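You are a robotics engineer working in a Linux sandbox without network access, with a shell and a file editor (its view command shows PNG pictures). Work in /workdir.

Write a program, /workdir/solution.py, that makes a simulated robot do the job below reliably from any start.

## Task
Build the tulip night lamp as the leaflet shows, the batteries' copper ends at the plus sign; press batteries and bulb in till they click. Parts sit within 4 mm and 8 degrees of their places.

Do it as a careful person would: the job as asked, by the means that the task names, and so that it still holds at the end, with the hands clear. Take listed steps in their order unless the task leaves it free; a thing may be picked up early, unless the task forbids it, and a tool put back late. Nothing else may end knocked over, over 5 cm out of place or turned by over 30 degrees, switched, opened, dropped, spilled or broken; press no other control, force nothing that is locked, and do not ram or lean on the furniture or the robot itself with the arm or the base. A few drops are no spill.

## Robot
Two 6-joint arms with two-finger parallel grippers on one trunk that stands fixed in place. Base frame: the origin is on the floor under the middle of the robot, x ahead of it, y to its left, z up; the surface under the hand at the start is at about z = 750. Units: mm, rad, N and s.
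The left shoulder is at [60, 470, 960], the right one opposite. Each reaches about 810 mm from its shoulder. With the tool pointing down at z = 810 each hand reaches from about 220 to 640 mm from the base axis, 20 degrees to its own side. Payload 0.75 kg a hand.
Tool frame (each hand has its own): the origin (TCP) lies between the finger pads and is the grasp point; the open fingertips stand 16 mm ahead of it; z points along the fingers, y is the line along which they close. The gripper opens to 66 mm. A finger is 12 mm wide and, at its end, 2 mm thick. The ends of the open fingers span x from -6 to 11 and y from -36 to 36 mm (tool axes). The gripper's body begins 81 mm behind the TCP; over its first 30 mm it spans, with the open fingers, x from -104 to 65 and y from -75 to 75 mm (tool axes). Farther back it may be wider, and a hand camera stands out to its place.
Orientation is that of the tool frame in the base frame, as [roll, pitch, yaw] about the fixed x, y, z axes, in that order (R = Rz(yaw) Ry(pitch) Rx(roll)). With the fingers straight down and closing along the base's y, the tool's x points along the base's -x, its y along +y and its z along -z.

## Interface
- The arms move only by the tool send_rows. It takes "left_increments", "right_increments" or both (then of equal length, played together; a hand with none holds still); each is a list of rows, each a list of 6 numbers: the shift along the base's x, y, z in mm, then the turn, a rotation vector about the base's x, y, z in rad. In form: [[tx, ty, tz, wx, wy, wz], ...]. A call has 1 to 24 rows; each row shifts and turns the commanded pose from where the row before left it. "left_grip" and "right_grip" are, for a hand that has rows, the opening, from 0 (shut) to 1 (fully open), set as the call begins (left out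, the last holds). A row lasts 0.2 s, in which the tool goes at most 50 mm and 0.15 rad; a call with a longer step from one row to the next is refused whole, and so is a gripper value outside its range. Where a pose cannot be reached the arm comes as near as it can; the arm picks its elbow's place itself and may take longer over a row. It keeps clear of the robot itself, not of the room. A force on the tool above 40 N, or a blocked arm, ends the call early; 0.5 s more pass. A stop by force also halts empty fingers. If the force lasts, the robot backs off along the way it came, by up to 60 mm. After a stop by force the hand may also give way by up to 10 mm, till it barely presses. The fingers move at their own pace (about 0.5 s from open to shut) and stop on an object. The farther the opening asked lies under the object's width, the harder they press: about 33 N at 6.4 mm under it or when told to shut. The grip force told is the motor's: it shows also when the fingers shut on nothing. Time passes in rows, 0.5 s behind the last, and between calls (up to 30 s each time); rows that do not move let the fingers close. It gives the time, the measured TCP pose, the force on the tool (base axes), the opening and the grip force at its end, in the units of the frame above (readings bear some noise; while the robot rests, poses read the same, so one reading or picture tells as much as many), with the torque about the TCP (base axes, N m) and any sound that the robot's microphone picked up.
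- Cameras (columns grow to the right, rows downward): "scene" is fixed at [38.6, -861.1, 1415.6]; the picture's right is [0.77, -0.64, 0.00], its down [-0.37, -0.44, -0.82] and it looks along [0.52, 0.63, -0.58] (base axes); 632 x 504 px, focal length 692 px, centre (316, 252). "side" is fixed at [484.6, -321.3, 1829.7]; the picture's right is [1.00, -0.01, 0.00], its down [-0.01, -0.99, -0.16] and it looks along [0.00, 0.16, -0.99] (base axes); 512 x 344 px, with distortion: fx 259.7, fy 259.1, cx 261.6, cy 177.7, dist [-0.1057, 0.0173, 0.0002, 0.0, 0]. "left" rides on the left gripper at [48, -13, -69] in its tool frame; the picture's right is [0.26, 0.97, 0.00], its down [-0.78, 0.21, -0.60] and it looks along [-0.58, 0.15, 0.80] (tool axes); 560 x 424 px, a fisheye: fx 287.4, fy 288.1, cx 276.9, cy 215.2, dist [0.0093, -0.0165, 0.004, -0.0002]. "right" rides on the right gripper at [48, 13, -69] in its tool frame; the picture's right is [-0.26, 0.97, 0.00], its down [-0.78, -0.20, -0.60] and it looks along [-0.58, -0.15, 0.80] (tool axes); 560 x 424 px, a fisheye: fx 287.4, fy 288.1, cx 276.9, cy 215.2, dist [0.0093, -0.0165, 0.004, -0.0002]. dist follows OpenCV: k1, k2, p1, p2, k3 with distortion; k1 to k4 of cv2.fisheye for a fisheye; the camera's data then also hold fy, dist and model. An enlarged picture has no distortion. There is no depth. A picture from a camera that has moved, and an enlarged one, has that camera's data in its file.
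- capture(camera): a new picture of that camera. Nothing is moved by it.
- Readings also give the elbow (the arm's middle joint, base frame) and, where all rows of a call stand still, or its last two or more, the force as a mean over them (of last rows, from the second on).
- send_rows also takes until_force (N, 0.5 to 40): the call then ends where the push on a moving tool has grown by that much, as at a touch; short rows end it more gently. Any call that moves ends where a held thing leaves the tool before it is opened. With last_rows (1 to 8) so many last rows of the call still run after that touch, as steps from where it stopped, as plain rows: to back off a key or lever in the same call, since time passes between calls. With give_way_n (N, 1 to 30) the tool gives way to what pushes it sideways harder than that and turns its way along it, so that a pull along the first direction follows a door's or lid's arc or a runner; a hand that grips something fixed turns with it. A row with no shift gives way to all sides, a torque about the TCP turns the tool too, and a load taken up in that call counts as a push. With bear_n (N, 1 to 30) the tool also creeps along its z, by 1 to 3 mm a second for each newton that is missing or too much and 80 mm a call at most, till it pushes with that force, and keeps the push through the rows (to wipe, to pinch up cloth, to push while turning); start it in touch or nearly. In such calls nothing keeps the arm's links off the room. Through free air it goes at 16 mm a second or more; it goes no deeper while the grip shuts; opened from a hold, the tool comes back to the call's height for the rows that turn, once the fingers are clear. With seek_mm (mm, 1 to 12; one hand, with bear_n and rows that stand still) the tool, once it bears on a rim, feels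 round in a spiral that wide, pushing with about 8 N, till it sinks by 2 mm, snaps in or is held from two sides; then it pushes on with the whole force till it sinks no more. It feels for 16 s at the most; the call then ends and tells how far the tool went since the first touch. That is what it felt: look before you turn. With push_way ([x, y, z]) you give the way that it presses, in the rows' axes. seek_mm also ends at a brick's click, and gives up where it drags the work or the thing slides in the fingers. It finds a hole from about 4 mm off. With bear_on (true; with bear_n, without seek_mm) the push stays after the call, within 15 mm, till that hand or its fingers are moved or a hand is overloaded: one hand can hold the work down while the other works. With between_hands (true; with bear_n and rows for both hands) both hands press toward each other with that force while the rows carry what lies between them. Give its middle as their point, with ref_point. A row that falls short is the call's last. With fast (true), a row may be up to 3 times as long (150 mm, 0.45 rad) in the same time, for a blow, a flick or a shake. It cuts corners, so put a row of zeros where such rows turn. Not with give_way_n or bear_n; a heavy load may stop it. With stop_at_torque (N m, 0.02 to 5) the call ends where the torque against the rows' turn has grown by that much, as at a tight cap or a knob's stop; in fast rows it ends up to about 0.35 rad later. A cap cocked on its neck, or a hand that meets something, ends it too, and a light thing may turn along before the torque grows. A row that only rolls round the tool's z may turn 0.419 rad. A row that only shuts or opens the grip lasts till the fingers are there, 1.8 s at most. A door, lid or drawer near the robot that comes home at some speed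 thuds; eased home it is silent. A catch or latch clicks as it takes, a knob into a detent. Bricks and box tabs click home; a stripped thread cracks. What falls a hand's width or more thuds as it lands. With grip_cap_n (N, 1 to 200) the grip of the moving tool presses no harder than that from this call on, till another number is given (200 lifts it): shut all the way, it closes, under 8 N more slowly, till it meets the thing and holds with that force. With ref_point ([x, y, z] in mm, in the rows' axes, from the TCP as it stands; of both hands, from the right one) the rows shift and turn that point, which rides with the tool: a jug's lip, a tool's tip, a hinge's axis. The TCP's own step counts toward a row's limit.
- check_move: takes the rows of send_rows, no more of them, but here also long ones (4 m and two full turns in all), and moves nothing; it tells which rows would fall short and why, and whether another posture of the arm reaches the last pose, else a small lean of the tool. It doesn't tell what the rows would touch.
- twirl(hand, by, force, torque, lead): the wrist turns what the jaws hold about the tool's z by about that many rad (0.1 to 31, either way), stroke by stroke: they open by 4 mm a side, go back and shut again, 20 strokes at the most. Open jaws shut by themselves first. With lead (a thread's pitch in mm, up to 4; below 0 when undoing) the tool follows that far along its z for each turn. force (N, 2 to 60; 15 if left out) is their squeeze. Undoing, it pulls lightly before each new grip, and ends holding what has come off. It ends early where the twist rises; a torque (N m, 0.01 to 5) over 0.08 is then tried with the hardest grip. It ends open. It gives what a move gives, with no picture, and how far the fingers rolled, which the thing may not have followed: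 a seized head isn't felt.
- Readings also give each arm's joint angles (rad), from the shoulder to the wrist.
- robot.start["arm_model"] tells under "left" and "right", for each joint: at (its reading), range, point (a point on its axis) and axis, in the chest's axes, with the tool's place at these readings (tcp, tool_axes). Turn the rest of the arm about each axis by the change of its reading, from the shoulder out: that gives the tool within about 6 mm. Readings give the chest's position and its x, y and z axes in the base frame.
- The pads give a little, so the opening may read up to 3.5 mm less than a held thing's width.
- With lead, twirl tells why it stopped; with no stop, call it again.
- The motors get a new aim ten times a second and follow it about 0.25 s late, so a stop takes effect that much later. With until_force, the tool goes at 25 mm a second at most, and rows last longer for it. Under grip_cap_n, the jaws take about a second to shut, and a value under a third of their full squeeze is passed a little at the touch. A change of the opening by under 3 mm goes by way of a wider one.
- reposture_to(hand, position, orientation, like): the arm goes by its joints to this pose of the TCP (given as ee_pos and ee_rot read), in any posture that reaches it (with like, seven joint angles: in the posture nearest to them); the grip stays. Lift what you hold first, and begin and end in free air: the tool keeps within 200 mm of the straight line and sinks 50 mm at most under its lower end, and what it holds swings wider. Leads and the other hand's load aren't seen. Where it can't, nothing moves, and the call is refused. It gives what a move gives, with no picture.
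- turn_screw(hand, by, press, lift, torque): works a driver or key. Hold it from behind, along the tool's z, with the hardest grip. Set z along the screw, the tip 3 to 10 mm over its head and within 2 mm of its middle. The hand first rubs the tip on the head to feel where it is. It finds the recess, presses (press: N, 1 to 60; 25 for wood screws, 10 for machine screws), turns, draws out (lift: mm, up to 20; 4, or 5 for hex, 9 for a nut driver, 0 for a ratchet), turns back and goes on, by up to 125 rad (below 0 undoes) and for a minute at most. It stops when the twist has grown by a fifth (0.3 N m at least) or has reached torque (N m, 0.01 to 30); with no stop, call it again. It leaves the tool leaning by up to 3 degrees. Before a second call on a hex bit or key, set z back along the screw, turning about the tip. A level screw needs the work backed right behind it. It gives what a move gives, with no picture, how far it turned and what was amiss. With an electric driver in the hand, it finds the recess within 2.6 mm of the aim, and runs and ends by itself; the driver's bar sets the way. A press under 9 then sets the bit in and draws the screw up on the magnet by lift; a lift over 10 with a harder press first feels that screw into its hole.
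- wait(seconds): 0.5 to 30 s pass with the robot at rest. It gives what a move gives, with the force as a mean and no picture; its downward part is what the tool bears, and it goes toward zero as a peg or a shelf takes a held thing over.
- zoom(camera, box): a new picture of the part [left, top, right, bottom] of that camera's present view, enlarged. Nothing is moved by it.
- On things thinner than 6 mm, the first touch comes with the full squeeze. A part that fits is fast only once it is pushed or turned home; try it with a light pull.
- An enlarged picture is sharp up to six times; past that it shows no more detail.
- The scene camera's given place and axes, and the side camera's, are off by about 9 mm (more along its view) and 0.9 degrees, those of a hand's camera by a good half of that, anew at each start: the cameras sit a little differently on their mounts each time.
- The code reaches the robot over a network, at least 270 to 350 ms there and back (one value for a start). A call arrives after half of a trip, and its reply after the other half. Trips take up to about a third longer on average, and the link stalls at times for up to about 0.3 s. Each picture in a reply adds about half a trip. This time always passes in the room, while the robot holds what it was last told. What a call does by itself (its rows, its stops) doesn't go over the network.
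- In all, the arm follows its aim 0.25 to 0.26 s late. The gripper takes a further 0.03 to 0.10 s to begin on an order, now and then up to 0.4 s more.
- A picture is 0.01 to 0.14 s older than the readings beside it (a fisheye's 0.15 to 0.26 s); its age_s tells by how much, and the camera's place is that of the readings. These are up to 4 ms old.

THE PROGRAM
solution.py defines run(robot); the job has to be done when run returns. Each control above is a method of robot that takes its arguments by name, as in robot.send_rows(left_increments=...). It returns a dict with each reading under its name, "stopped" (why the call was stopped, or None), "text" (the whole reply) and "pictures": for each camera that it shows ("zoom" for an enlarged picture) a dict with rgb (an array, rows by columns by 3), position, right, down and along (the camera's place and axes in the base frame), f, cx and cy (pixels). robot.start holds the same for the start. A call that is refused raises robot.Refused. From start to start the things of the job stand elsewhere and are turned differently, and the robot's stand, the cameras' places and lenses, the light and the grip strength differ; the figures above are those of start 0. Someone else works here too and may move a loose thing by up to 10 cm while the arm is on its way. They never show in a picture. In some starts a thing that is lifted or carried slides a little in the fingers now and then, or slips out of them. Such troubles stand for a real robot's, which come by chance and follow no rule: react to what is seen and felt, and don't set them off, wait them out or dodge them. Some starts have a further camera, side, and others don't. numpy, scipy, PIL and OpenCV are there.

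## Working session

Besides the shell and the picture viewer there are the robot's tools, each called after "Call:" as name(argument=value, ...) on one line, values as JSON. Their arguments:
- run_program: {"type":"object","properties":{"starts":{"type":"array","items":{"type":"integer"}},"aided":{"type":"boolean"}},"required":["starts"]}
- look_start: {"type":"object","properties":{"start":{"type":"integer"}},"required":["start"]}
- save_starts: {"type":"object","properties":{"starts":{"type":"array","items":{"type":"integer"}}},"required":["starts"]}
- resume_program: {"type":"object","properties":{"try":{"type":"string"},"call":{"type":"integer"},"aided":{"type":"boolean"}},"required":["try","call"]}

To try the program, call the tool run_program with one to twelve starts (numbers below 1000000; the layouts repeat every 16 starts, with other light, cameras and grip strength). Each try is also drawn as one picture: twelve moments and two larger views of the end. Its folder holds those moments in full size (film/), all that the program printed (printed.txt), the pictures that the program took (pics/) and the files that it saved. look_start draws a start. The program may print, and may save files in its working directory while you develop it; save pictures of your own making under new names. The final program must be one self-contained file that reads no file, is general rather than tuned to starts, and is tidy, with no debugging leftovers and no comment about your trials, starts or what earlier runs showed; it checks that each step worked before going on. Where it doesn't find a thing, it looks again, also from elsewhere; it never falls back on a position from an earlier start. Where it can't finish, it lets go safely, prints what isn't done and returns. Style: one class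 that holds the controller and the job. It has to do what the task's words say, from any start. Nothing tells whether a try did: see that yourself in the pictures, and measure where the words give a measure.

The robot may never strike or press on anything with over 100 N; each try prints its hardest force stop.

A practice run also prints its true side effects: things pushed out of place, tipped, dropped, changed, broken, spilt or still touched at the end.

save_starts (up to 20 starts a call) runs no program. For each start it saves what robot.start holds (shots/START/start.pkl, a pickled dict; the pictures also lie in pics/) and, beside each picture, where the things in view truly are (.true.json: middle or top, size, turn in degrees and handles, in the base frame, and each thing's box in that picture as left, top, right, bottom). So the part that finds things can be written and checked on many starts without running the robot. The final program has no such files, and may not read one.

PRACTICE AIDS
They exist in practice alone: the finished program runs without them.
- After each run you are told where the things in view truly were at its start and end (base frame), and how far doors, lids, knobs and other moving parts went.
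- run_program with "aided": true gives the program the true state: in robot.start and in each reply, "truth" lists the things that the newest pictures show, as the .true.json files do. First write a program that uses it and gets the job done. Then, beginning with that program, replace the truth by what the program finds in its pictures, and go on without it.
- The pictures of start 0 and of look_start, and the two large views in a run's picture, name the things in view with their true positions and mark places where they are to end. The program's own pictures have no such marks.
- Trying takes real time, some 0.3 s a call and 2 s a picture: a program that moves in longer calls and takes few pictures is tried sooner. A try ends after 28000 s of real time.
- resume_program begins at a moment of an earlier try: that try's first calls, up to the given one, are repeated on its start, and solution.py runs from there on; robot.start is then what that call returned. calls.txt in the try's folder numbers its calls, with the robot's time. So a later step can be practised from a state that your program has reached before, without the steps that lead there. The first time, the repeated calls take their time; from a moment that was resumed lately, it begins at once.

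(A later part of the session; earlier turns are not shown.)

```bash
cd /workdir && ls && wc -l src/*.py && cat build.py && cat trace.py
```

```text
__pycache__
_a.py
_e.py
a1.py
a10.py
a11.py
a12.py
a13.py
a14.py
a15.py
a16.py
a17.py
a18.py
a19.py
a2.py
a20.py
a21.py
a22.py
a23.py
a3.py
a4.py
a5.py
a6.py
a7.py
a8.py
a9.py
b1.py
b10.py
b11.py
b12.py
b13.py
b14.py
b15.py
b16.py
b17.py
b2.py
b3.py
b4.py
b5.py
b6.py
b7.py
b8.py
b9.py
bench.py
build.py
dev.py
e1.py
e2.py
e25.py
e26.py
e28.py
e29.py
e3.py
e30.py
e31.py
e4.py
e5.py
e6.py
ed.py
fit0.py
g1.py
g2.py
g3.py
g4.py
geo.py
kin.py
l1.py
mont.py
moved.py
pg.py
pics
q1.py
r1.py
r2.py
ringtest.py
runs
s75.py
scene.py
seg.py
shots
solution.py
src
src_023
src_024
src_025
src_027
src_v0
start0
t1.py
t2.py
t3.py
t4.py
t5.py
tools_list.py
trace.py
v1.py
vb.py
vis0.py
x1.py
x2.py
x_drop.py
x_ring.py
x_ring2.py
x_ring3.py
  163 src/a_base.py
  134 src/b_solid.py
  139 src/c_parts.py
  309 src/d_vision.py
  170 src/e_reach.py
  945 src/f_job.py
    8 src/g_run.py
 1868 total
import glob,sys
def source(skip=()):
    return '\n'.join(open(f).read().rstrip('\n')+'\n' for f in sorted(glob.glob('/workdir/src/*.py')) if not any(s in f for s in skip))
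def load():
    import types
    m=types.ModuleType('S'); src=source(); open('/workdir/pics/S.py','w').write(src); exec(compile(src,'/workdir/pics/S.py','exec'),m.__dict__); return m
if __name__=='__main__':
    src=source()
    if len(sys.argv)>1: src+='\n\n'+'\n'.join(open(f).read() for f in sys.argv[1:])
    open('/workdir/solution.py','w').write(src)
import pickle, time, traceback
np.set_printoptions(precision=1,suppress=True,linewidth=200,legacy='1.25')
KIND={'wooden lamp foot':'foot','green moss deck':'deck','pink chenille tulip':'tulip','clear dome':'dome','pink bow ring':'ring','teal battery':'battery','plug-in bulb':'bulb','tulip board':'board'}
LOG=open('log.txt','w'); MAXFINDS=10; MAXSURVEY=26
DEG=np.array([1,1,1,57.3,57.3,57.3])
class Spy:
    def __init__(s,robot): s.r=robot; s.start=robot.start; s.Refused=robot.Refused; s.n=0; s.truth=robot.start.get('truth',[]); s.clock=0
    def __getattr__(s,k):
        def call(**a):
            r=getattr(s.r,k)(**a); s.n+=1; s.clock=r.get('clock',s.clock)
            if r.get('pictures') and 'truth' in r: s.truth=r['truth']
            return r
        return call
def drawn(r,i=0,size=360):
    v,e=r.scaled[i],r.edges[i]; k=max(1,int(900/v.tone.shape[0]))
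    im=cv2.resize((255*(np.clip(v.tone,0,255)/255)**.8).astype(np.uint8),None,fx=k,fy=k,interpolation=cv2.INTER_CUBIC)
    if e is None: return cv2.resize(im,(size,size))
    uv=pixels_of(v,apply(shifted(r.T,r.slips[i]),e.points))
    c=((uv.min(0)+uv.max(0))/2*k); q=max(np.ptp(uv,axis=0).max()*k*.7,30); z=size/2/q
    im=cv2.warpAffine(im,np.array([[z,0,size/2-c[0]*z],[0,z,size/2-c[1]*z]]),(size,size),flags=cv2.INTER_LINEAR)
    for p,g in zip(uv,e.good): cv2.circle(im,tuple(int(round(x)) for x in (((p+.5)*k-.5)-c)*z+size/2),1,(0,255,255) if g else (255,0,0),-1)
    return im
Base=LampBuilder
class Dev(Base):
    def __init__(s,robot):
        s.spy=Spy(robot); global RESUME; RESUME=None
        if robot.start['clock']>1:
            import glob
            q=np.r_[joints_read('right',robot.start),joints_read('left',robot.start)]
            c=[(np.abs(np.concatenate([a['q'] for a in pickle.load(open(f,'rb'))['arms']])-q).max(),-int(f.split('/')[3][:3]),f) for f in glob.glob('/workdir/runs/*/state_*.pkl') if int(f.split('/')[3][:3])>=15]
            RESUME=min(c,key=lambda x:(round(x[0],3),x[1]))[2]; print(RESUME,min(c)[0],file=LOG)
        if RESUME: s.spy.start=dict(robot.start,pictures=pickle.load(open('/workdir/shots/0/start.pkl','rb'))['pictures'])
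        s.views=[]; s.k=0; Base.__init__(s,s.spy); Dev.me=s
    def say(s,*a): print('[%d %.0fs]'%(s.spy.n,s.spy.clock),*a,flush=True,file=LOG)
    def versus(s,kind,T):
        c=apply(T,SHAPES[kind].middle); t=[t for t in s.spy.truth if KIND.get(t['name'])==kind.replace('lamp','foot')]
        if not t: return ''
        t=min(t,key=lambda t:np.linalg.norm(t['centre']-c)); return 'vs %s'%(c-t['centre'])
    def save(s,tag,r):
        s.k+=1; im=drawn(r); cv2.putText(im,'%d %s %.2f'%(s.spy.n,tag,r.share),(4,14),0,.5,(255,255,0)); cv2.imwrite('f%03d_%03d_%s.jpg'%(s.spy.n,s.k,tag.replace(' ','_')),im[...,::-1])
    def trace(s,tag,*a):
        if tag=='send':
            arm,rows=a; r=s.reply; rest=r['text']
            snd=[l for l in rest.split('\n') if 'heard' in l.lower()]
            if r['stopped'] or snd: s.say('  !',arm.name,str(r['stopped'])[:90],r.get('heard'),'F',np.array(r[arm.name+'_force']))
            if getattr(s,'loud',0): s.say('    mv',arm.name[0],np.sum(rows,0)*DEG,'->',s.tool(arm)[:3,3],'F',np.array(r[arm.name+'_force']),'gap %.1f'%arm.gap,'g%.1f'%r[arm.name+'_grip_force'])
        elif tag=='look':
            v=a[0]; s.views.append(dict(n=s.spy.n,hand=v.arm.name,q=v.q,T=v.T,gap=v.arm.gap,error=v.arm.error,truth=s.spy.truth,things=[(t.kind,t.T) for t in s.things],held=[(a.name,a.held) for a in s.arms if a.load]))
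        elif tag=='fit':
            why,t,r=a; s.say('fit',why,t.kind,'%.2f'%r.share,'moved',step_between(t.T,r.T)*DEG,s.versus(t.kind,r.T)); s.save(why+' '+t.kind,r)
        elif tag=='tip':
            if norm(a[0])>1.5: s.say(tag,a[0])
        elif tag=='landmark': s.say(tag,a[0],[('%.2f'%r.share,r.T[:3,3]) for r,v in a[1]])
        elif tag=='candidates':
            s.say(tag,a[0],[('%.2f'%r.share,apply(r.T,SHAPES[a[0]].middle)) for r in a[1]])
            for r in a[1][:STOCK.get(a[0],1)+1]: s.save('cand '+a[0],r)
        elif tag=='plan':
            t,p=a; s.say('plan',t.kind,t.T[:3,3],p.arm.name,'cost %.1f'%p.cost,'final' if p.final else 'via %s'%p.goal[:3,3],'lean %.0f'%np.degrees(np.arctan2(-p.hold.T[2,0],-p.hold.T[2,2])),'gap %.0f'%p.gap)
        else: s.say(tag,*[round(float(x),2) if isinstance(x,(float,np.floating)) else x for x in a])
    def take_stock(s):
        if RESUME: return s.restore()
        Base.take_stock(s)
        for a in s.arms: s.say(a.name,a.error*([57.3]*6+[1]*3+[57.3]*3+[1]*3))
        s.say('things',' '.join('%s%s'%(t.kind,t.T[:3,3].round()) for t in s.things)); s.say('cpu',time.process_time())
    def pick(s,*a):
        s.loud=1; r=Base.pick(s,*a); s.loud=0; s.say('picked',r); return r
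    def place(s,*a):
        s.loud=1; r=Base.place(s,*a); s.loud=0; s.say('placed',r); return r
    def install(s,t,*a):
        done=[d for d in getattr(s,'done',[]) if d.kind==t.kind]
        if done:
            s.done=[d for d in s.done if d is not done[0]]; s.lamp.append(done[0]); return
        s.dump(); s.finds=0; s.say('=== install',t.kind)
        return Base.install(s,t,*a)
    def find(s,t):
        s.finds=getattr(s,'finds',0)+1
        if s.finds>MAXFINDS: raise Exception('dev abort')
        return Base.find(s,t)
    def survey(s,arms):
        for v in Base.survey(s,arms):
            s.surveys=getattr(s,'surveys',0)+1
            if s.surveys>MAXSURVEY: raise Exception('dev abort')
            yield v
    def undone(s):
        traceback.print_exc(file=LOG); return Base.undone(s)
    def square_up(s,*a):
        s.loud=1; s.say('square up'); Base.square_up(s,*a); s.loud=0
    def dump(s):
        pickle.dump(dict(arms=[{k:v for k,v in vars(a).items() if k not in('other','load')} for a in s.arms],rng=s.random,things=[(t.kind,t.T,([i for i,p in enumerate(s.lamp) if t is p]+[0])[0]) for t in s.things]),open('state_%03d.pkl'%s.spy.n,'wb'))
    def restore(s):
        st=pickle.load(open(RESUME,'rb')); s.spy.n=int(RESUME[-7:-4]); s.random=st['rng']
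        for a,d in zip(s.arms,st['arms']): vars(a).update(d)
        s.read(s.spy.start); s.things=[new_thing(k,T) for k,T,_ in st['things']]; s.foot=(s.of_kind('foot')+s.of_kind('lamp'))[0]; s.board=s.of_kind('board')[0]; s.lamp=[s.foot]; s.floor=TABLE+12
        s.foot.kind,s.foot.shape='foot',SHAPES['foot']
        s.done=[t for i,t in sorted(((x[2],t) for x,t in zip(st['things'],s.things) if x[2]),key=lambda p:p[0])]
LampBuilder=Dev
plain=run
def run(robot):
    try: plain(robot)
    except Exception: print(traceback.format_exc()[-60:]); traceback.print_exc(file=LOG)
    Dev.me.say('end cpu',time.process_time()); pickle.dump(Dev.me.views,open('views.pkl','wb'))
```

```bash
cd /workdir && cat src/a_base.py src/b_solid.py src/c_parts.py
```

```text
"""Builds the tulip night lamp: batteries, deck, bulb, tulips, dome and bow ring go onto the foot.

Each hand first calibrates its joints and camera on things of known shape. Every part is then found by
its colour, posed by fitting its outline, gripped, measured again in the hand and steered to its place.
Lengths are in mm, angles in rad, and poses are 4 x 4 matrices in the base frame.
"""
from functools import lru_cache
from itertools import product
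from types import SimpleNamespace as Record

import cv2
import numpy as np
from numpy.linalg import inv, norm
from scipy.linalg import block_diag
from scipy.ndimage import distance_transform_edt
from scipy.optimize import least_squares
from scipy.spatial import ConvexHull
from scipy.spatial.transform import Rotation

# ---------------------------------------------------------------- poses

X, Y, Z = np.eye(3)
DOWN = np.diag([-1., 1., -1.])
TABLE = 750.


def unit(v):
    return v / (norm(v, axis=-1, keepdims=True) + 1e-12)


def rot(vector):
    return cv2.Rodrigues(np.asarray(vector, float))[0]


def rotvec(R):
    return Rotation.from_matrix(R).as_rotvec()


def pose(R=np.eye(3), p=(0, 0, 0)):
    T = np.eye(4)
    T[:3, :3], T[:3, 3] = R, p
    return T


def apply(T, points):
    return np.asarray(points, float) @ T[:3, :3].T + T[:3, 3]


def shifted(T, by):
    return T + pose(np.eye(3), by) - np.eye(4)


def swung(T, point, by):
    """The pose turned about a point by a rotation vector."""
    return pose(rot(by), point) @ shifted(T, -point)


def twist(x):
    """The pose of six numbers: a shift and a rotation vector."""
    return pose(rot(x[3:]), x[:3])


def untwist(T):
    return np.r_[T[:3, 3], rotvec(T[:3, :3])]


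def step_between(A, B):
    """The shift and the turn, in the base's axes, that take one pose to the other."""
    return np.r_[B[:3, 3] - A[:3, 3], rotvec(B[:3, :3] @ A[:3, :3].T)]


def between(A, B, share):
    step = step_between(A, B) * share
    return pose(rot(step[3:]) @ A[:3, :3], A[:3, 3] + step[:3])


def spin(by):
    return pose(rot(Z * by))


def spins(count, period=2 * np.pi):
    return [spin(period * k / count) for k in range(count)]


def frame(z, x=X):
    """The rotation with that z axis whose x axis is nearest to x."""
    z = unit(np.asarray(z, float))
    y = np.cross(z, x)
    y = unit(y if norm(y) > 1e-6 else np.cross(z, Y + Z / 2))
    return np.stack([np.cross(y, z), y, z], 1)


def angle(a, b):
    return np.arccos(np.clip(unit(a) @ unit(b), -1, 1))


def yaw_of(T):
    return np.arctan2(T[1, 0], T[0, 0])


def wrap(a, period=2 * np.pi):
    return (a + period / 2) % period - period / 2


# ---------------------------------------------------------------- the arms

SHOULDERS = {'right': np.array([60., -470., 960.]), 'left': np.array([60., 470., 960.])}
JOINT_SIGNS = {'right': np.ones(6), 'left': np.array([-1, 1, 1, -1, 1, -1])}
UPPER_ARM, FOREARM, HAND, REACH = np.array([59.55, 0., 300.]), 300., 199.7, 600.
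FLANGE = np.array([[0., 0., 1.], [0., 1., 0.], [-1., 0., 0.]])
LOWEST = np.array([-1.9, -1.2, .3, -2.7, .2, -2.95])
HIGHEST = np.array([1.9, 1.15, 2.85, 2.7, 2.1, 2.95])
STIFFNESS = np.array([150, 270, 220, 45, 135, 45]) * 1000.


def chain(shoulder, q):
    """The tool's pose at the joint angles q, with each joint's axis and a point on it."""
    waist = rot(Z * q[0])
    elbow = shoulder + waist @ rot(Y * q[1]) @ UPPER_ARM
    forearm = waist @ rot(Y * (q[1] + q[2] - np.pi / 2))
    wrist = elbow + forearm[:, 0] * FOREARM
    rolled = forearm @ rot(X * q[3])
    flange = rolled @ rot(Y * q[4]) @ rot(X * q[5])
    axes = np.array([Z, waist[:, 1], waist[:, 1], forearm[:, 0], rolled[:, 1], flange[:, 0]])
    points = np.array([shoulder, shoulder, elbow, wrist, wrist, wrist])
    return pose(flange @ FLANGE, wrist + flange[:, 0] * HAND), axes, points


def forward(shoulder, q):
    return chain(shoulder, q)[0]


def jacobian(shoulder, q, point=None):
    """How a point that rides with the tool, and the tool's axes, move with each joint."""
    T, axes, points = chain(shoulder, q)
    return np.vstack([np.cross(axes, (T[:3, 3] if point is None else point) - points).T, axes.T])


def inverse(shoulder, T):
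    """The joint angles for a tool pose, or for many, elbow up; one out of reach gives an almost straight arm."""
    x, y, z = np.moveaxis(T[..., :3, 3] - HAND * T[..., :3, 2] - shoulder, -1, 0)
    upper = norm(UPPER_ARM)
    d = np.clip(np.sqrt(x * x + y * y + z * z), 30, REACH)
    rise = np.arctan2(z, np.hypot(x, y))
    at_shoulder = np.arccos((upper ** 2 + d * d - FOREARM ** 2) / (2 * upper * d))
    at_wrist = np.arccos((FOREARM ** 2 + d * d - upper ** 2) / (2 * FOREARM * d))
    q0 = np.arctan2(y, x)
    q1 = np.pi / 2 - rise - at_shoulder - np.arctan2(UPPER_ARM[0], UPPER_ARM[2])
    q2 = np.pi / 2 - q1 - rise + at_wrist
    forearm = Rotation.from_euler('ZY', np.stack([q0, at_wrist - rise], -1)).as_matrix()
    M = np.swapaxes(forearm, -1, -2) @ T[..., :3, :3] @ FLANGE.T
    return np.stack([q0, q1, q2, np.arctan2(M[..., 1, 0], -M[..., 2, 0]), np.arccos(np.clip(M[..., 0, 0], -1, 1)),
                     np.arctan2(M[..., 0, 1], M[..., 0, 2])], -1)


def joints_read(hand, reply):
    """The joint angles that best agree with both the coarse joint readings and the finer pose reading."""
    q = np.delete(reply[hand + '_joint angles'], 2) * JOINT_SIGNS[hand]
    told = pose(Rotation.from_euler('xyz', reply[hand + '_ee_rot']).as_matrix(), reply[hand + '_ee_pos'])
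    weights = 1 / np.array([.12, .12, .12, .002, .002, .002])
    system = np.vstack([jacobian(SHOULDERS[hand], q) * weights[:, None], np.eye(6) / .00053])
    miss = step_between(forward(SHOULDERS[hand], q), told)
    return q + np.linalg.lstsq(system, np.r_[miss * weights, np.zeros(6)], rcond=None)[0]

# ---------------------------------------------------------------- solids and their outlines

CELLS = 5


def piece(kind, outline, T, height=0., merges=False):
    """A polygon [(a, b, colour of the side that follows)], anticlockwise, turned or drawn along z."""
    corners = np.array([p[:2] for p in outline], float)
    low, high = corners.min(0) - 1, corners.max(0) + 1
    filled = np.zeros((((high - low) * CELLS).astype(int) + 1)[::-1], np.uint8)
    cv2.fillPoly(filled, [np.round((corners - low) * CELLS * 16).astype(np.int32)], 1, shift=4)
    if kind == 'lathe':
        centre, radius = Z * (low[1] + high[1]) / 2, np.hypot(high[0], (high[1] - low[1]) / 2)
        filled[:, :CELLS] = filled[:, CELLS:CELLS + 1] * (low[0] == -1)
    else:
        centre, radius = np.r_[low + high, height] / 2, norm(np.r_[high - low, height]) / 2
    outer, inner = (cv2.distanceTransform(image, cv2.DIST_L2, 5) for image in (1 - filled, filled))
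    sides = np.roll(corners, -1, 0) - corners
    return Record(kind=kind, corners=corners, colours=[p[2] for p in outline], T=T, back=inv(T), height=height,
                  merges=merges, grid=(outer - inner + filled) / CELLS, low=low, centre=apply(T, centre),
                  radius=radius, lengths=norm(sides, axis=1), along=unit(sides),
                  normals=unit(sides)[:, ::-1] * (1, -1))


def lathe(profile, T=np.eye(4), merges=False):
    return piece('lathe', profile, T, merges=merges)


def prism(outline, colour, height, T=np.eye(4), merges=True):
    return piece('prism', [(a, b, colour) for a, b in outline], T, height, merges)


def box(low, high, colour, merges=True):
    (x0, y0, z0), (x1, y1, z1) = np.minimum(low, high), np.maximum(low, high)
    return prism([(x0, y0), (x1, y0), (x1, y1), (x0, y1)], colour, z1 - z0, pose(p=Z * z0), merges)


def distance(part, points):
    """How far points lie outside a piece; inside it, the figure is negative."""
    x, y, z = np.moveaxis(apply(part.back, points), -1, 0)
    a, b = (np.hypot(x, y), z) if part.kind == 'lathe' else (x, y)
    a, b = (a - part.low[0]) * CELLS, (b - part.low[1]) * CELLS
    i, j = np.clip(a, 0, part.grid.shape[1] - 1), np.clip(b, 0, part.grid.shape[0] - 1)
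    d = part.grid[(j + .5).astype(int), (i + .5).astype(int)]
    beyond = np.hypot(a - i, b - j) / CELLS
    d = np.where(beyond > 0, np.hypot(d, beyond), d)
    if part.kind == 'lathe':
        return d
    over = abs(z - part.height / 2) - part.height / 2
    return np.where((d > 0) & (over > 0), np.hypot(d, over), np.maximum(d, over))


def pierced(part, points, rays, steps, among):
    """Which of the rays from the points enter a piece."""
    hit = among & (norm(np.cross(part.centre - points, rays), axis=1) < part.radius)
    hit[hit] = (distance(part, points[hit, None] + rays[hit, None] * steps[:, None]) < -.09).any(1)
    return hit


def spread(a, b, step):
    n = max(1, int(round(norm(b - a) / step)))
    return a + (b - a) * ((np.arange(n) + .5) / n)[:, None]


def turned(v, a):
    return np.stack([v[..., 0] * np.cos(a), v[..., 0] * np.sin(a), v[..., 1] + 0 * a], -1)


def lathe_edges(part, eye, step):
    """Yields points, tangents, outward directions and the inner colour of the edges facing the eye."""
    for i, (r, z) in enumerate(part.corners):
        before, after = part.colours[i - 1], part.colours[i]
        if r > 0 and (before or after):
            n = max(16, int(2 * np.pi * r / step))
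            a = np.arange(n) * 2 * np.pi / n
            points, tangents = turned(part.corners[i], a), turned(X[:2], a + np.pi / 2)
            rays = unit(eye - points)
            f0, f1 = ((turned(part.normals[k], a) * rays).sum(1) for k in (i - 1, i))
            convex = part.along[i - 1] @ part.normals[i] > 0
            crease = (f0 > .1) & (f1 > .1) & (before != after) & bool(before and after)
            for keep, way, colour in (((f0 > 0) & (f1 <= 0) & convex | crease, part.along[i - 1], before),
                                      ((f1 > 0) & (f0 <= 0) & convex, -part.along[i], after)):
                if colour:
                    yield points[keep], tangents[keep], turned(way, a)[keep], colour
        nr, nz = part.normals[i]
        cosine = (nr * r - nz * (eye[2] - z)) / (nr * np.hypot(eye[0], eye[1]) + 1e-9)
        if after and nr > .05 and abs(cosine) < 1:
            flat = spread(part.corners[i], part.corners[i] + part.along[i] * part.lengths[i], step)
            for side in (-1, 1):
                a = np.full(len(flat), np.arctan2(eye[1], eye[0]) + side * np.arccos(cosine))
                yield turned(flat, a), turned(part.along[i], a), turned(part.normals[i], a), after


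def prism_edges(part, eye, step):
    facing = ((eye[:2] - part.corners) * part.normals).sum(1) > 0
    caps = ((0., eye[2] < 0, -Z), (part.height, eye[2] > part.height, Z))
    for i, corner in enumerate(part.corners):
        a, along, out = np.r_[corner, 0], np.r_[part.along[i], 0], np.r_[part.normals[i], 0]
        lines = [(a + Z * z, a + Z * z + along * part.lengths[i], along, out if seen else normal)
                 for z, seen, normal in caps if seen != facing[i]]
        if facing[i] != facing[i - 1] and part.height > 1:
            lines.append((a, a + Z * part.height, Z, -along if facing[i] else np.r_[part.along[i - 1], 0]))
        for start, end, tangent, way in lines if part.colours[i] else ():
            points = spread(start, end, step)
            yield points, np.tile(tangent, (len(points), 1)), np.tile(way, (len(points), 1)), part.colours[i]


def opaque(shape):
    return [part for part in shape.pieces if 'glass' not in part.colours]


def outline(shape, eye, others=()):
    """The edges of a shape that can be seen from the eye, past the others [(shape, its pose)]."""
    found, eye = [], np.linalg.solve(shape.squash, eye)
    for part in shape.pieces:
        trace = lathe_edges if part.kind == 'lathe' else prism_edges
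        for points, tangents, ways, colour in trace(part, apply(part.back, eye), shape.step):
            R = part.T[:3, :3].T
            found.append((apply(part.T, points), tangents @ R, ways @ R, np.full(len(points), colour, 'U8'),
                          np.full(len(points), part.merges)))
    points, tangents, ways, colours, merges = (np.concatenate(column) for column in zip(*found))
    rays = unit(eye - points)
    ways = unit(np.cross(rays, tangents)) * np.sign((np.cross(rays, tangents) * ways).sum(1))[:, None]
    steps = np.geomspace(.8, 2 * shape.radius, 32)
    keep = np.ones(len(points), bool)
    for part in shape.pieces:
        keep &= ~pierced(part, points + .1 * ways, rays, steps, keep)
        if part.merges:
            keep &= ~pierced(part, points + .5 * ways, -rays, steps - .8, merges & (colours == part.colours[1]))
    for other, T in others:
        for part in opaque(other):
            keep &= ~pierced(part, apply(inv(T), points), rays @ T[:3, :3], np.geomspace(1.5, 160, 64), keep)
    return (*(vectors[keep] @ shape.squash for vectors in (points, tangents, ways)), colours[keep])

# ---------------------------------------------------------------- the things on the table

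ROUND = 36
PLUS = (35.3, 2.6, 10.7)
RACK = np.array([(x, 41, 8) for x in (-75, 0, 75)])
DECK_HOLES = [rot(Z * a) @ X * 20.1 for a in np.radians([90, 210, 330])]


def solid(pieces, step=2., fuzz=0., turns=1, sign=None, rests=(), marks=(), headings=1):
    """A shape, and what tells it in a picture.

    step spaces the points of its outline and fuzz tells how ragged its pink edges are. It looks the same after
    each of so many turns about z. sign is the colour, radius and place of its most telling patch, rests are
    the ways it can lie on the table, each with the number of headings to try, and marks are coloured points
    that tell which of so many headings it has.
    """
    skin = []
    for part in pieces:
        sides = zip(part.corners, np.roll(part.corners, -1, 0))
        a, b = np.vstack([part.corners] + [spread(start, end, 15) for start, end in sides]).T
        if part.kind == 'lathe':
            skin += [apply(part.T @ turn, np.c_[a, 0 * a, b]) for turn in spins(12)]
        else:
            skin += [apply(part.T, np.c_[a, b, 0 * a + z]) for z in (0, part.height)]
    skin = np.vstack(skin)
    hull = skin[ConvexHull(skin).vertices]
    skin = skin[np.unique(np.round(skin / 8), axis=0, return_index=True)[1]]
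    middle = (hull.min(0) + hull.max(0)) / 2
    return Record(pieces=pieces, step=step, fuzz=fuzz, turns=turns, sign=sign, rests=rests, marks=marks,
                  headings=headings, skin=skin, hull=hull, middle=middle, squash=np.eye(3),
                  radius=norm(hull - middle, axis=1).max())


def squashed(shape, way, share):
    """The shape pressed together along a direction, to a share of its width."""
    return Record(**{**vars(shape), 'squash': np.eye(3) - (1 - share) * np.outer(way, way)})


def standing(height, headings):
    return pose(p=Z * height), headings


def lying(height, rise):
    return pose(frame([np.cos(rise), 0, np.sin(rise)], Z), Z * height), 24


def foot_wall(colour):
    rim = [(66, 2.5), (66, 40.8), (64, 43), (58.9, 43), (56.9, 41.4)]
    inside = [(56.9, 30), (52.5, 30), (52.5, 10.7), (0, 10.7), (0, 0), (63.5, 0)]
    return lathe([(r, z, colour) for r, z in rim] + [(r, z, None) for r, z in inside])


def foot_shape():
    pieces = [foot_wall('wood')]
    for y in (-21, 21):
        pieces.append(box((-26.1, y - 3.9, 10.7), (26.1, y + 3.9, 12.2), 'black'))
        for end in (-1, 1):
            pieces.append(box((26.1 * end, y - 7.2, 10.7), (28.9 * end, y + 7.2, 23.4), 'black'))
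            pieces += [box((17.3 * end, y + 7.8 * side, 10.7), (22.7 * end, y + 9.9 * side, 20.9), 'black')
                       for side in (-1, 1)]
    arm = np.array([(5.4, -2), (5.4, 2), (2, 2)])
    plus = np.vstack([arm @ rot(Z * k * np.pi / 2)[:2, :2].T for k in range(4)]) + PLUS[:2]
    strips = [(x, y, 12.2) for x in (-12, -4, 4, 12) for y in (-21, 21)]
    return solid(pieces + [prism(plus, 'red', .2, pose(p=Z * 10.7))], sign=('wood', 60, Z * 30),
                 rests=[standing(0, 1)], marks=[('black', strips), ('red', [PLUS] * 8)], headings=120)


def closed_foot_shape():
    """The foot once the deck hides its inside; its wood looks pale through the dome."""
    return solid([foot_wall('pale')], turns=ROUND, sign=('wood', 60, Z * 30), rests=[standing(0, 1)])


def board_shape():
    pegs = [box((x - 3, y - 2, 8), (x + 3, y + 2, 14), None) for x in (-91, -51, -17, 23) for y in (-41, -59)]
    pieces = [box((-120, -85, 0), (120, 85, 8), 'wood', False), box((-87, 29, 8), (87, 53, 28), 'wood'),
              box((73, -62, 8), (97, -38, 22), 'wood'), box((67, -10, 8), (83, 6, 16), None)]
    return solid(pieces + pegs, 4., sign=('wood', 95, Z * 8), rests=[standing(0, 24)],
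                 marks=[('pink', [hole + 91 * Z for hole in RACK])], headings=2)


def leaflet_shape():
    slope = pose(frame([-.84, 0, .55], -Y))
    hem = piece('prism', [(-140, 0, 'white'), (140, 0, 'white'), (140, 120, None), (-140, 120, 'white')], slope, .5)
    return solid([hem, prism([(2, 0), (243, 0), (243, 352), (232, 352)], None, 280, pose(rot(X * np.pi / 2), Y * 140))], 6.)


def deck_shape():
    body = lathe([(2.2, 0, None), (56.1, 0, 'green'), (56.1, 4, 'green'), (27.8, 4, 'green'), (27.8, 24, 'green'),
                  (27, 24, None), (26, 24, None), (26, 17, None), (14, 17, None), (14, 24, None), (13, 24, 'green'),
                  (7.2, 24, 'gold'), (4.5, 24, 'green'), (2.2, 20.7, 'hole')])
    bush = [(2.2, 17, None), (6, 17, None), (6, 24, None), (4.3, 24, 'green'), (2.2, 20.7, 'hole')]
    return solid([body] + [lathe(bush, pose(p=hole)) for hole in DECK_HOLES], turns=3, sign=('green', 50, Z * 10),
                 rests=[standing(4, 1)], marks=[('hole', [hole + Z * 21.5 for hole in DECK_HOLES])], headings=40)


def battery_shape():
    return solid([lathe([(0, -25, 'teal'), (6.7, -25, 'teal'), (7.05, -24.6, 'teal'), (7.05, 9.1, 'copper'),
                         (7.05, 23.2, 'copper'), (6.7, 23.6, 'any'), (0, 23.6, None)])],
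                 1., turns=ROUND, sign=('teal', 10, Z * -8), rests=[lying(10, 0)])


def bulb_shape():
    return solid([lathe([(0, 0, 'gold'), (.9, 0, 'gold'), (2.05, 2, 'gold'), (2.05, 14.1, 'white'),
                         (6.45, 14.1, 'white'), (6.45, 25.9, 'white'), (5.9, 25.9, 'cream'), (8, 31.5, 'cream'),
                         (8, 40.4, 'cream'), (5, 45.2, 'cream'), (0, 45.2, None)])],
                 1., turns=ROUND, sign=('cream', 8, Z * 35), rests=[lying(8, .09)])


def tulip_shape():
    head = [(3.9, 75), (8.8, 80), (11.3, 85), (12.4, 91), (11.2, 97), (9.8, 102), (8.2, 105)]
    stem = [(0, 0), (.6, 0), (1.95, 2.5), (1.95, 69)]
    return solid([lathe([(r, z, 'stem') for r, z in stem] + [(r, z, 'pink') for r, z in head] + [(0, 105, None)])],
                 1., 1.2, ROUND, sign=('pink', 13, Z * 91), rests=[standing(7, 1), lying(4, .11)])


def dome_shape():
    crown = [(55.5 * np.cos(a), 85.5 + 55.5 * np.sin(a), 'glass') for a in np.linspace(0, 1.08, 6)]
    return solid([lathe([(0, 0, None), (55.5, 0, 'glass')] + crown + [(15, 138.9, None), (0, 138.9, None)]),
                  lathe([(0, 139, 'wood'), (15, 139, 'wood'), (15, 142.7, 'wood'), (7.9, 142.7, 'wood'),
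                         (7.9, 165.1, 'wood'), (5.8, 168, 'wood'), (0, 168, None)])],
                 turns=ROUND, sign=('knob', 13, Z * 150), rests=[(pose(rot(Y * .08), Z * 7), 8)])


def ring_shape():
    a = np.arange(16) * np.pi / 8
    loops = [prism(np.c_[x + 10.65 * np.cos(a), 9 + 7.5 * np.sin(a)], 'pink', 12.05,
                   pose(rot(X * np.pi / 2), Y * -11.65)) for x in (-11.8, 11.8)]
    tube = lathe([(8.75, 0, 'pink'), (13.55, 0, 'pink'), (13.55, 14, 'pink'), (8.75, 14, 'pink')], merges=True)
    flipped, on_bow = pose(rot(X * np.pi), Z * 16), pose(rot(X * np.pi / 2), Z * 24)
    return solid([tube] + loops, 1., sign=('pink', 20, (0, -8, 10)),
                 rests=[standing(4, 24), (flipped, 24), (on_bow, 24)])


SHAPES = {'foot': foot_shape(), 'lamp': closed_foot_shape(), 'board': board_shape(), 'deck': deck_shape(),
          'battery': battery_shape(), 'bulb': bulb_shape(), 'tulip': tulip_shape(), 'dome': dome_shape(),
          'ring': ring_shape(), 'leaflet': leaflet_shape(),
          'stand': solid([box((-300, -560, 0), (190, 560, 835), None)]),
          'unseen': solid([box((620, -500, 0), (900, 500, 1150), None)])}
```

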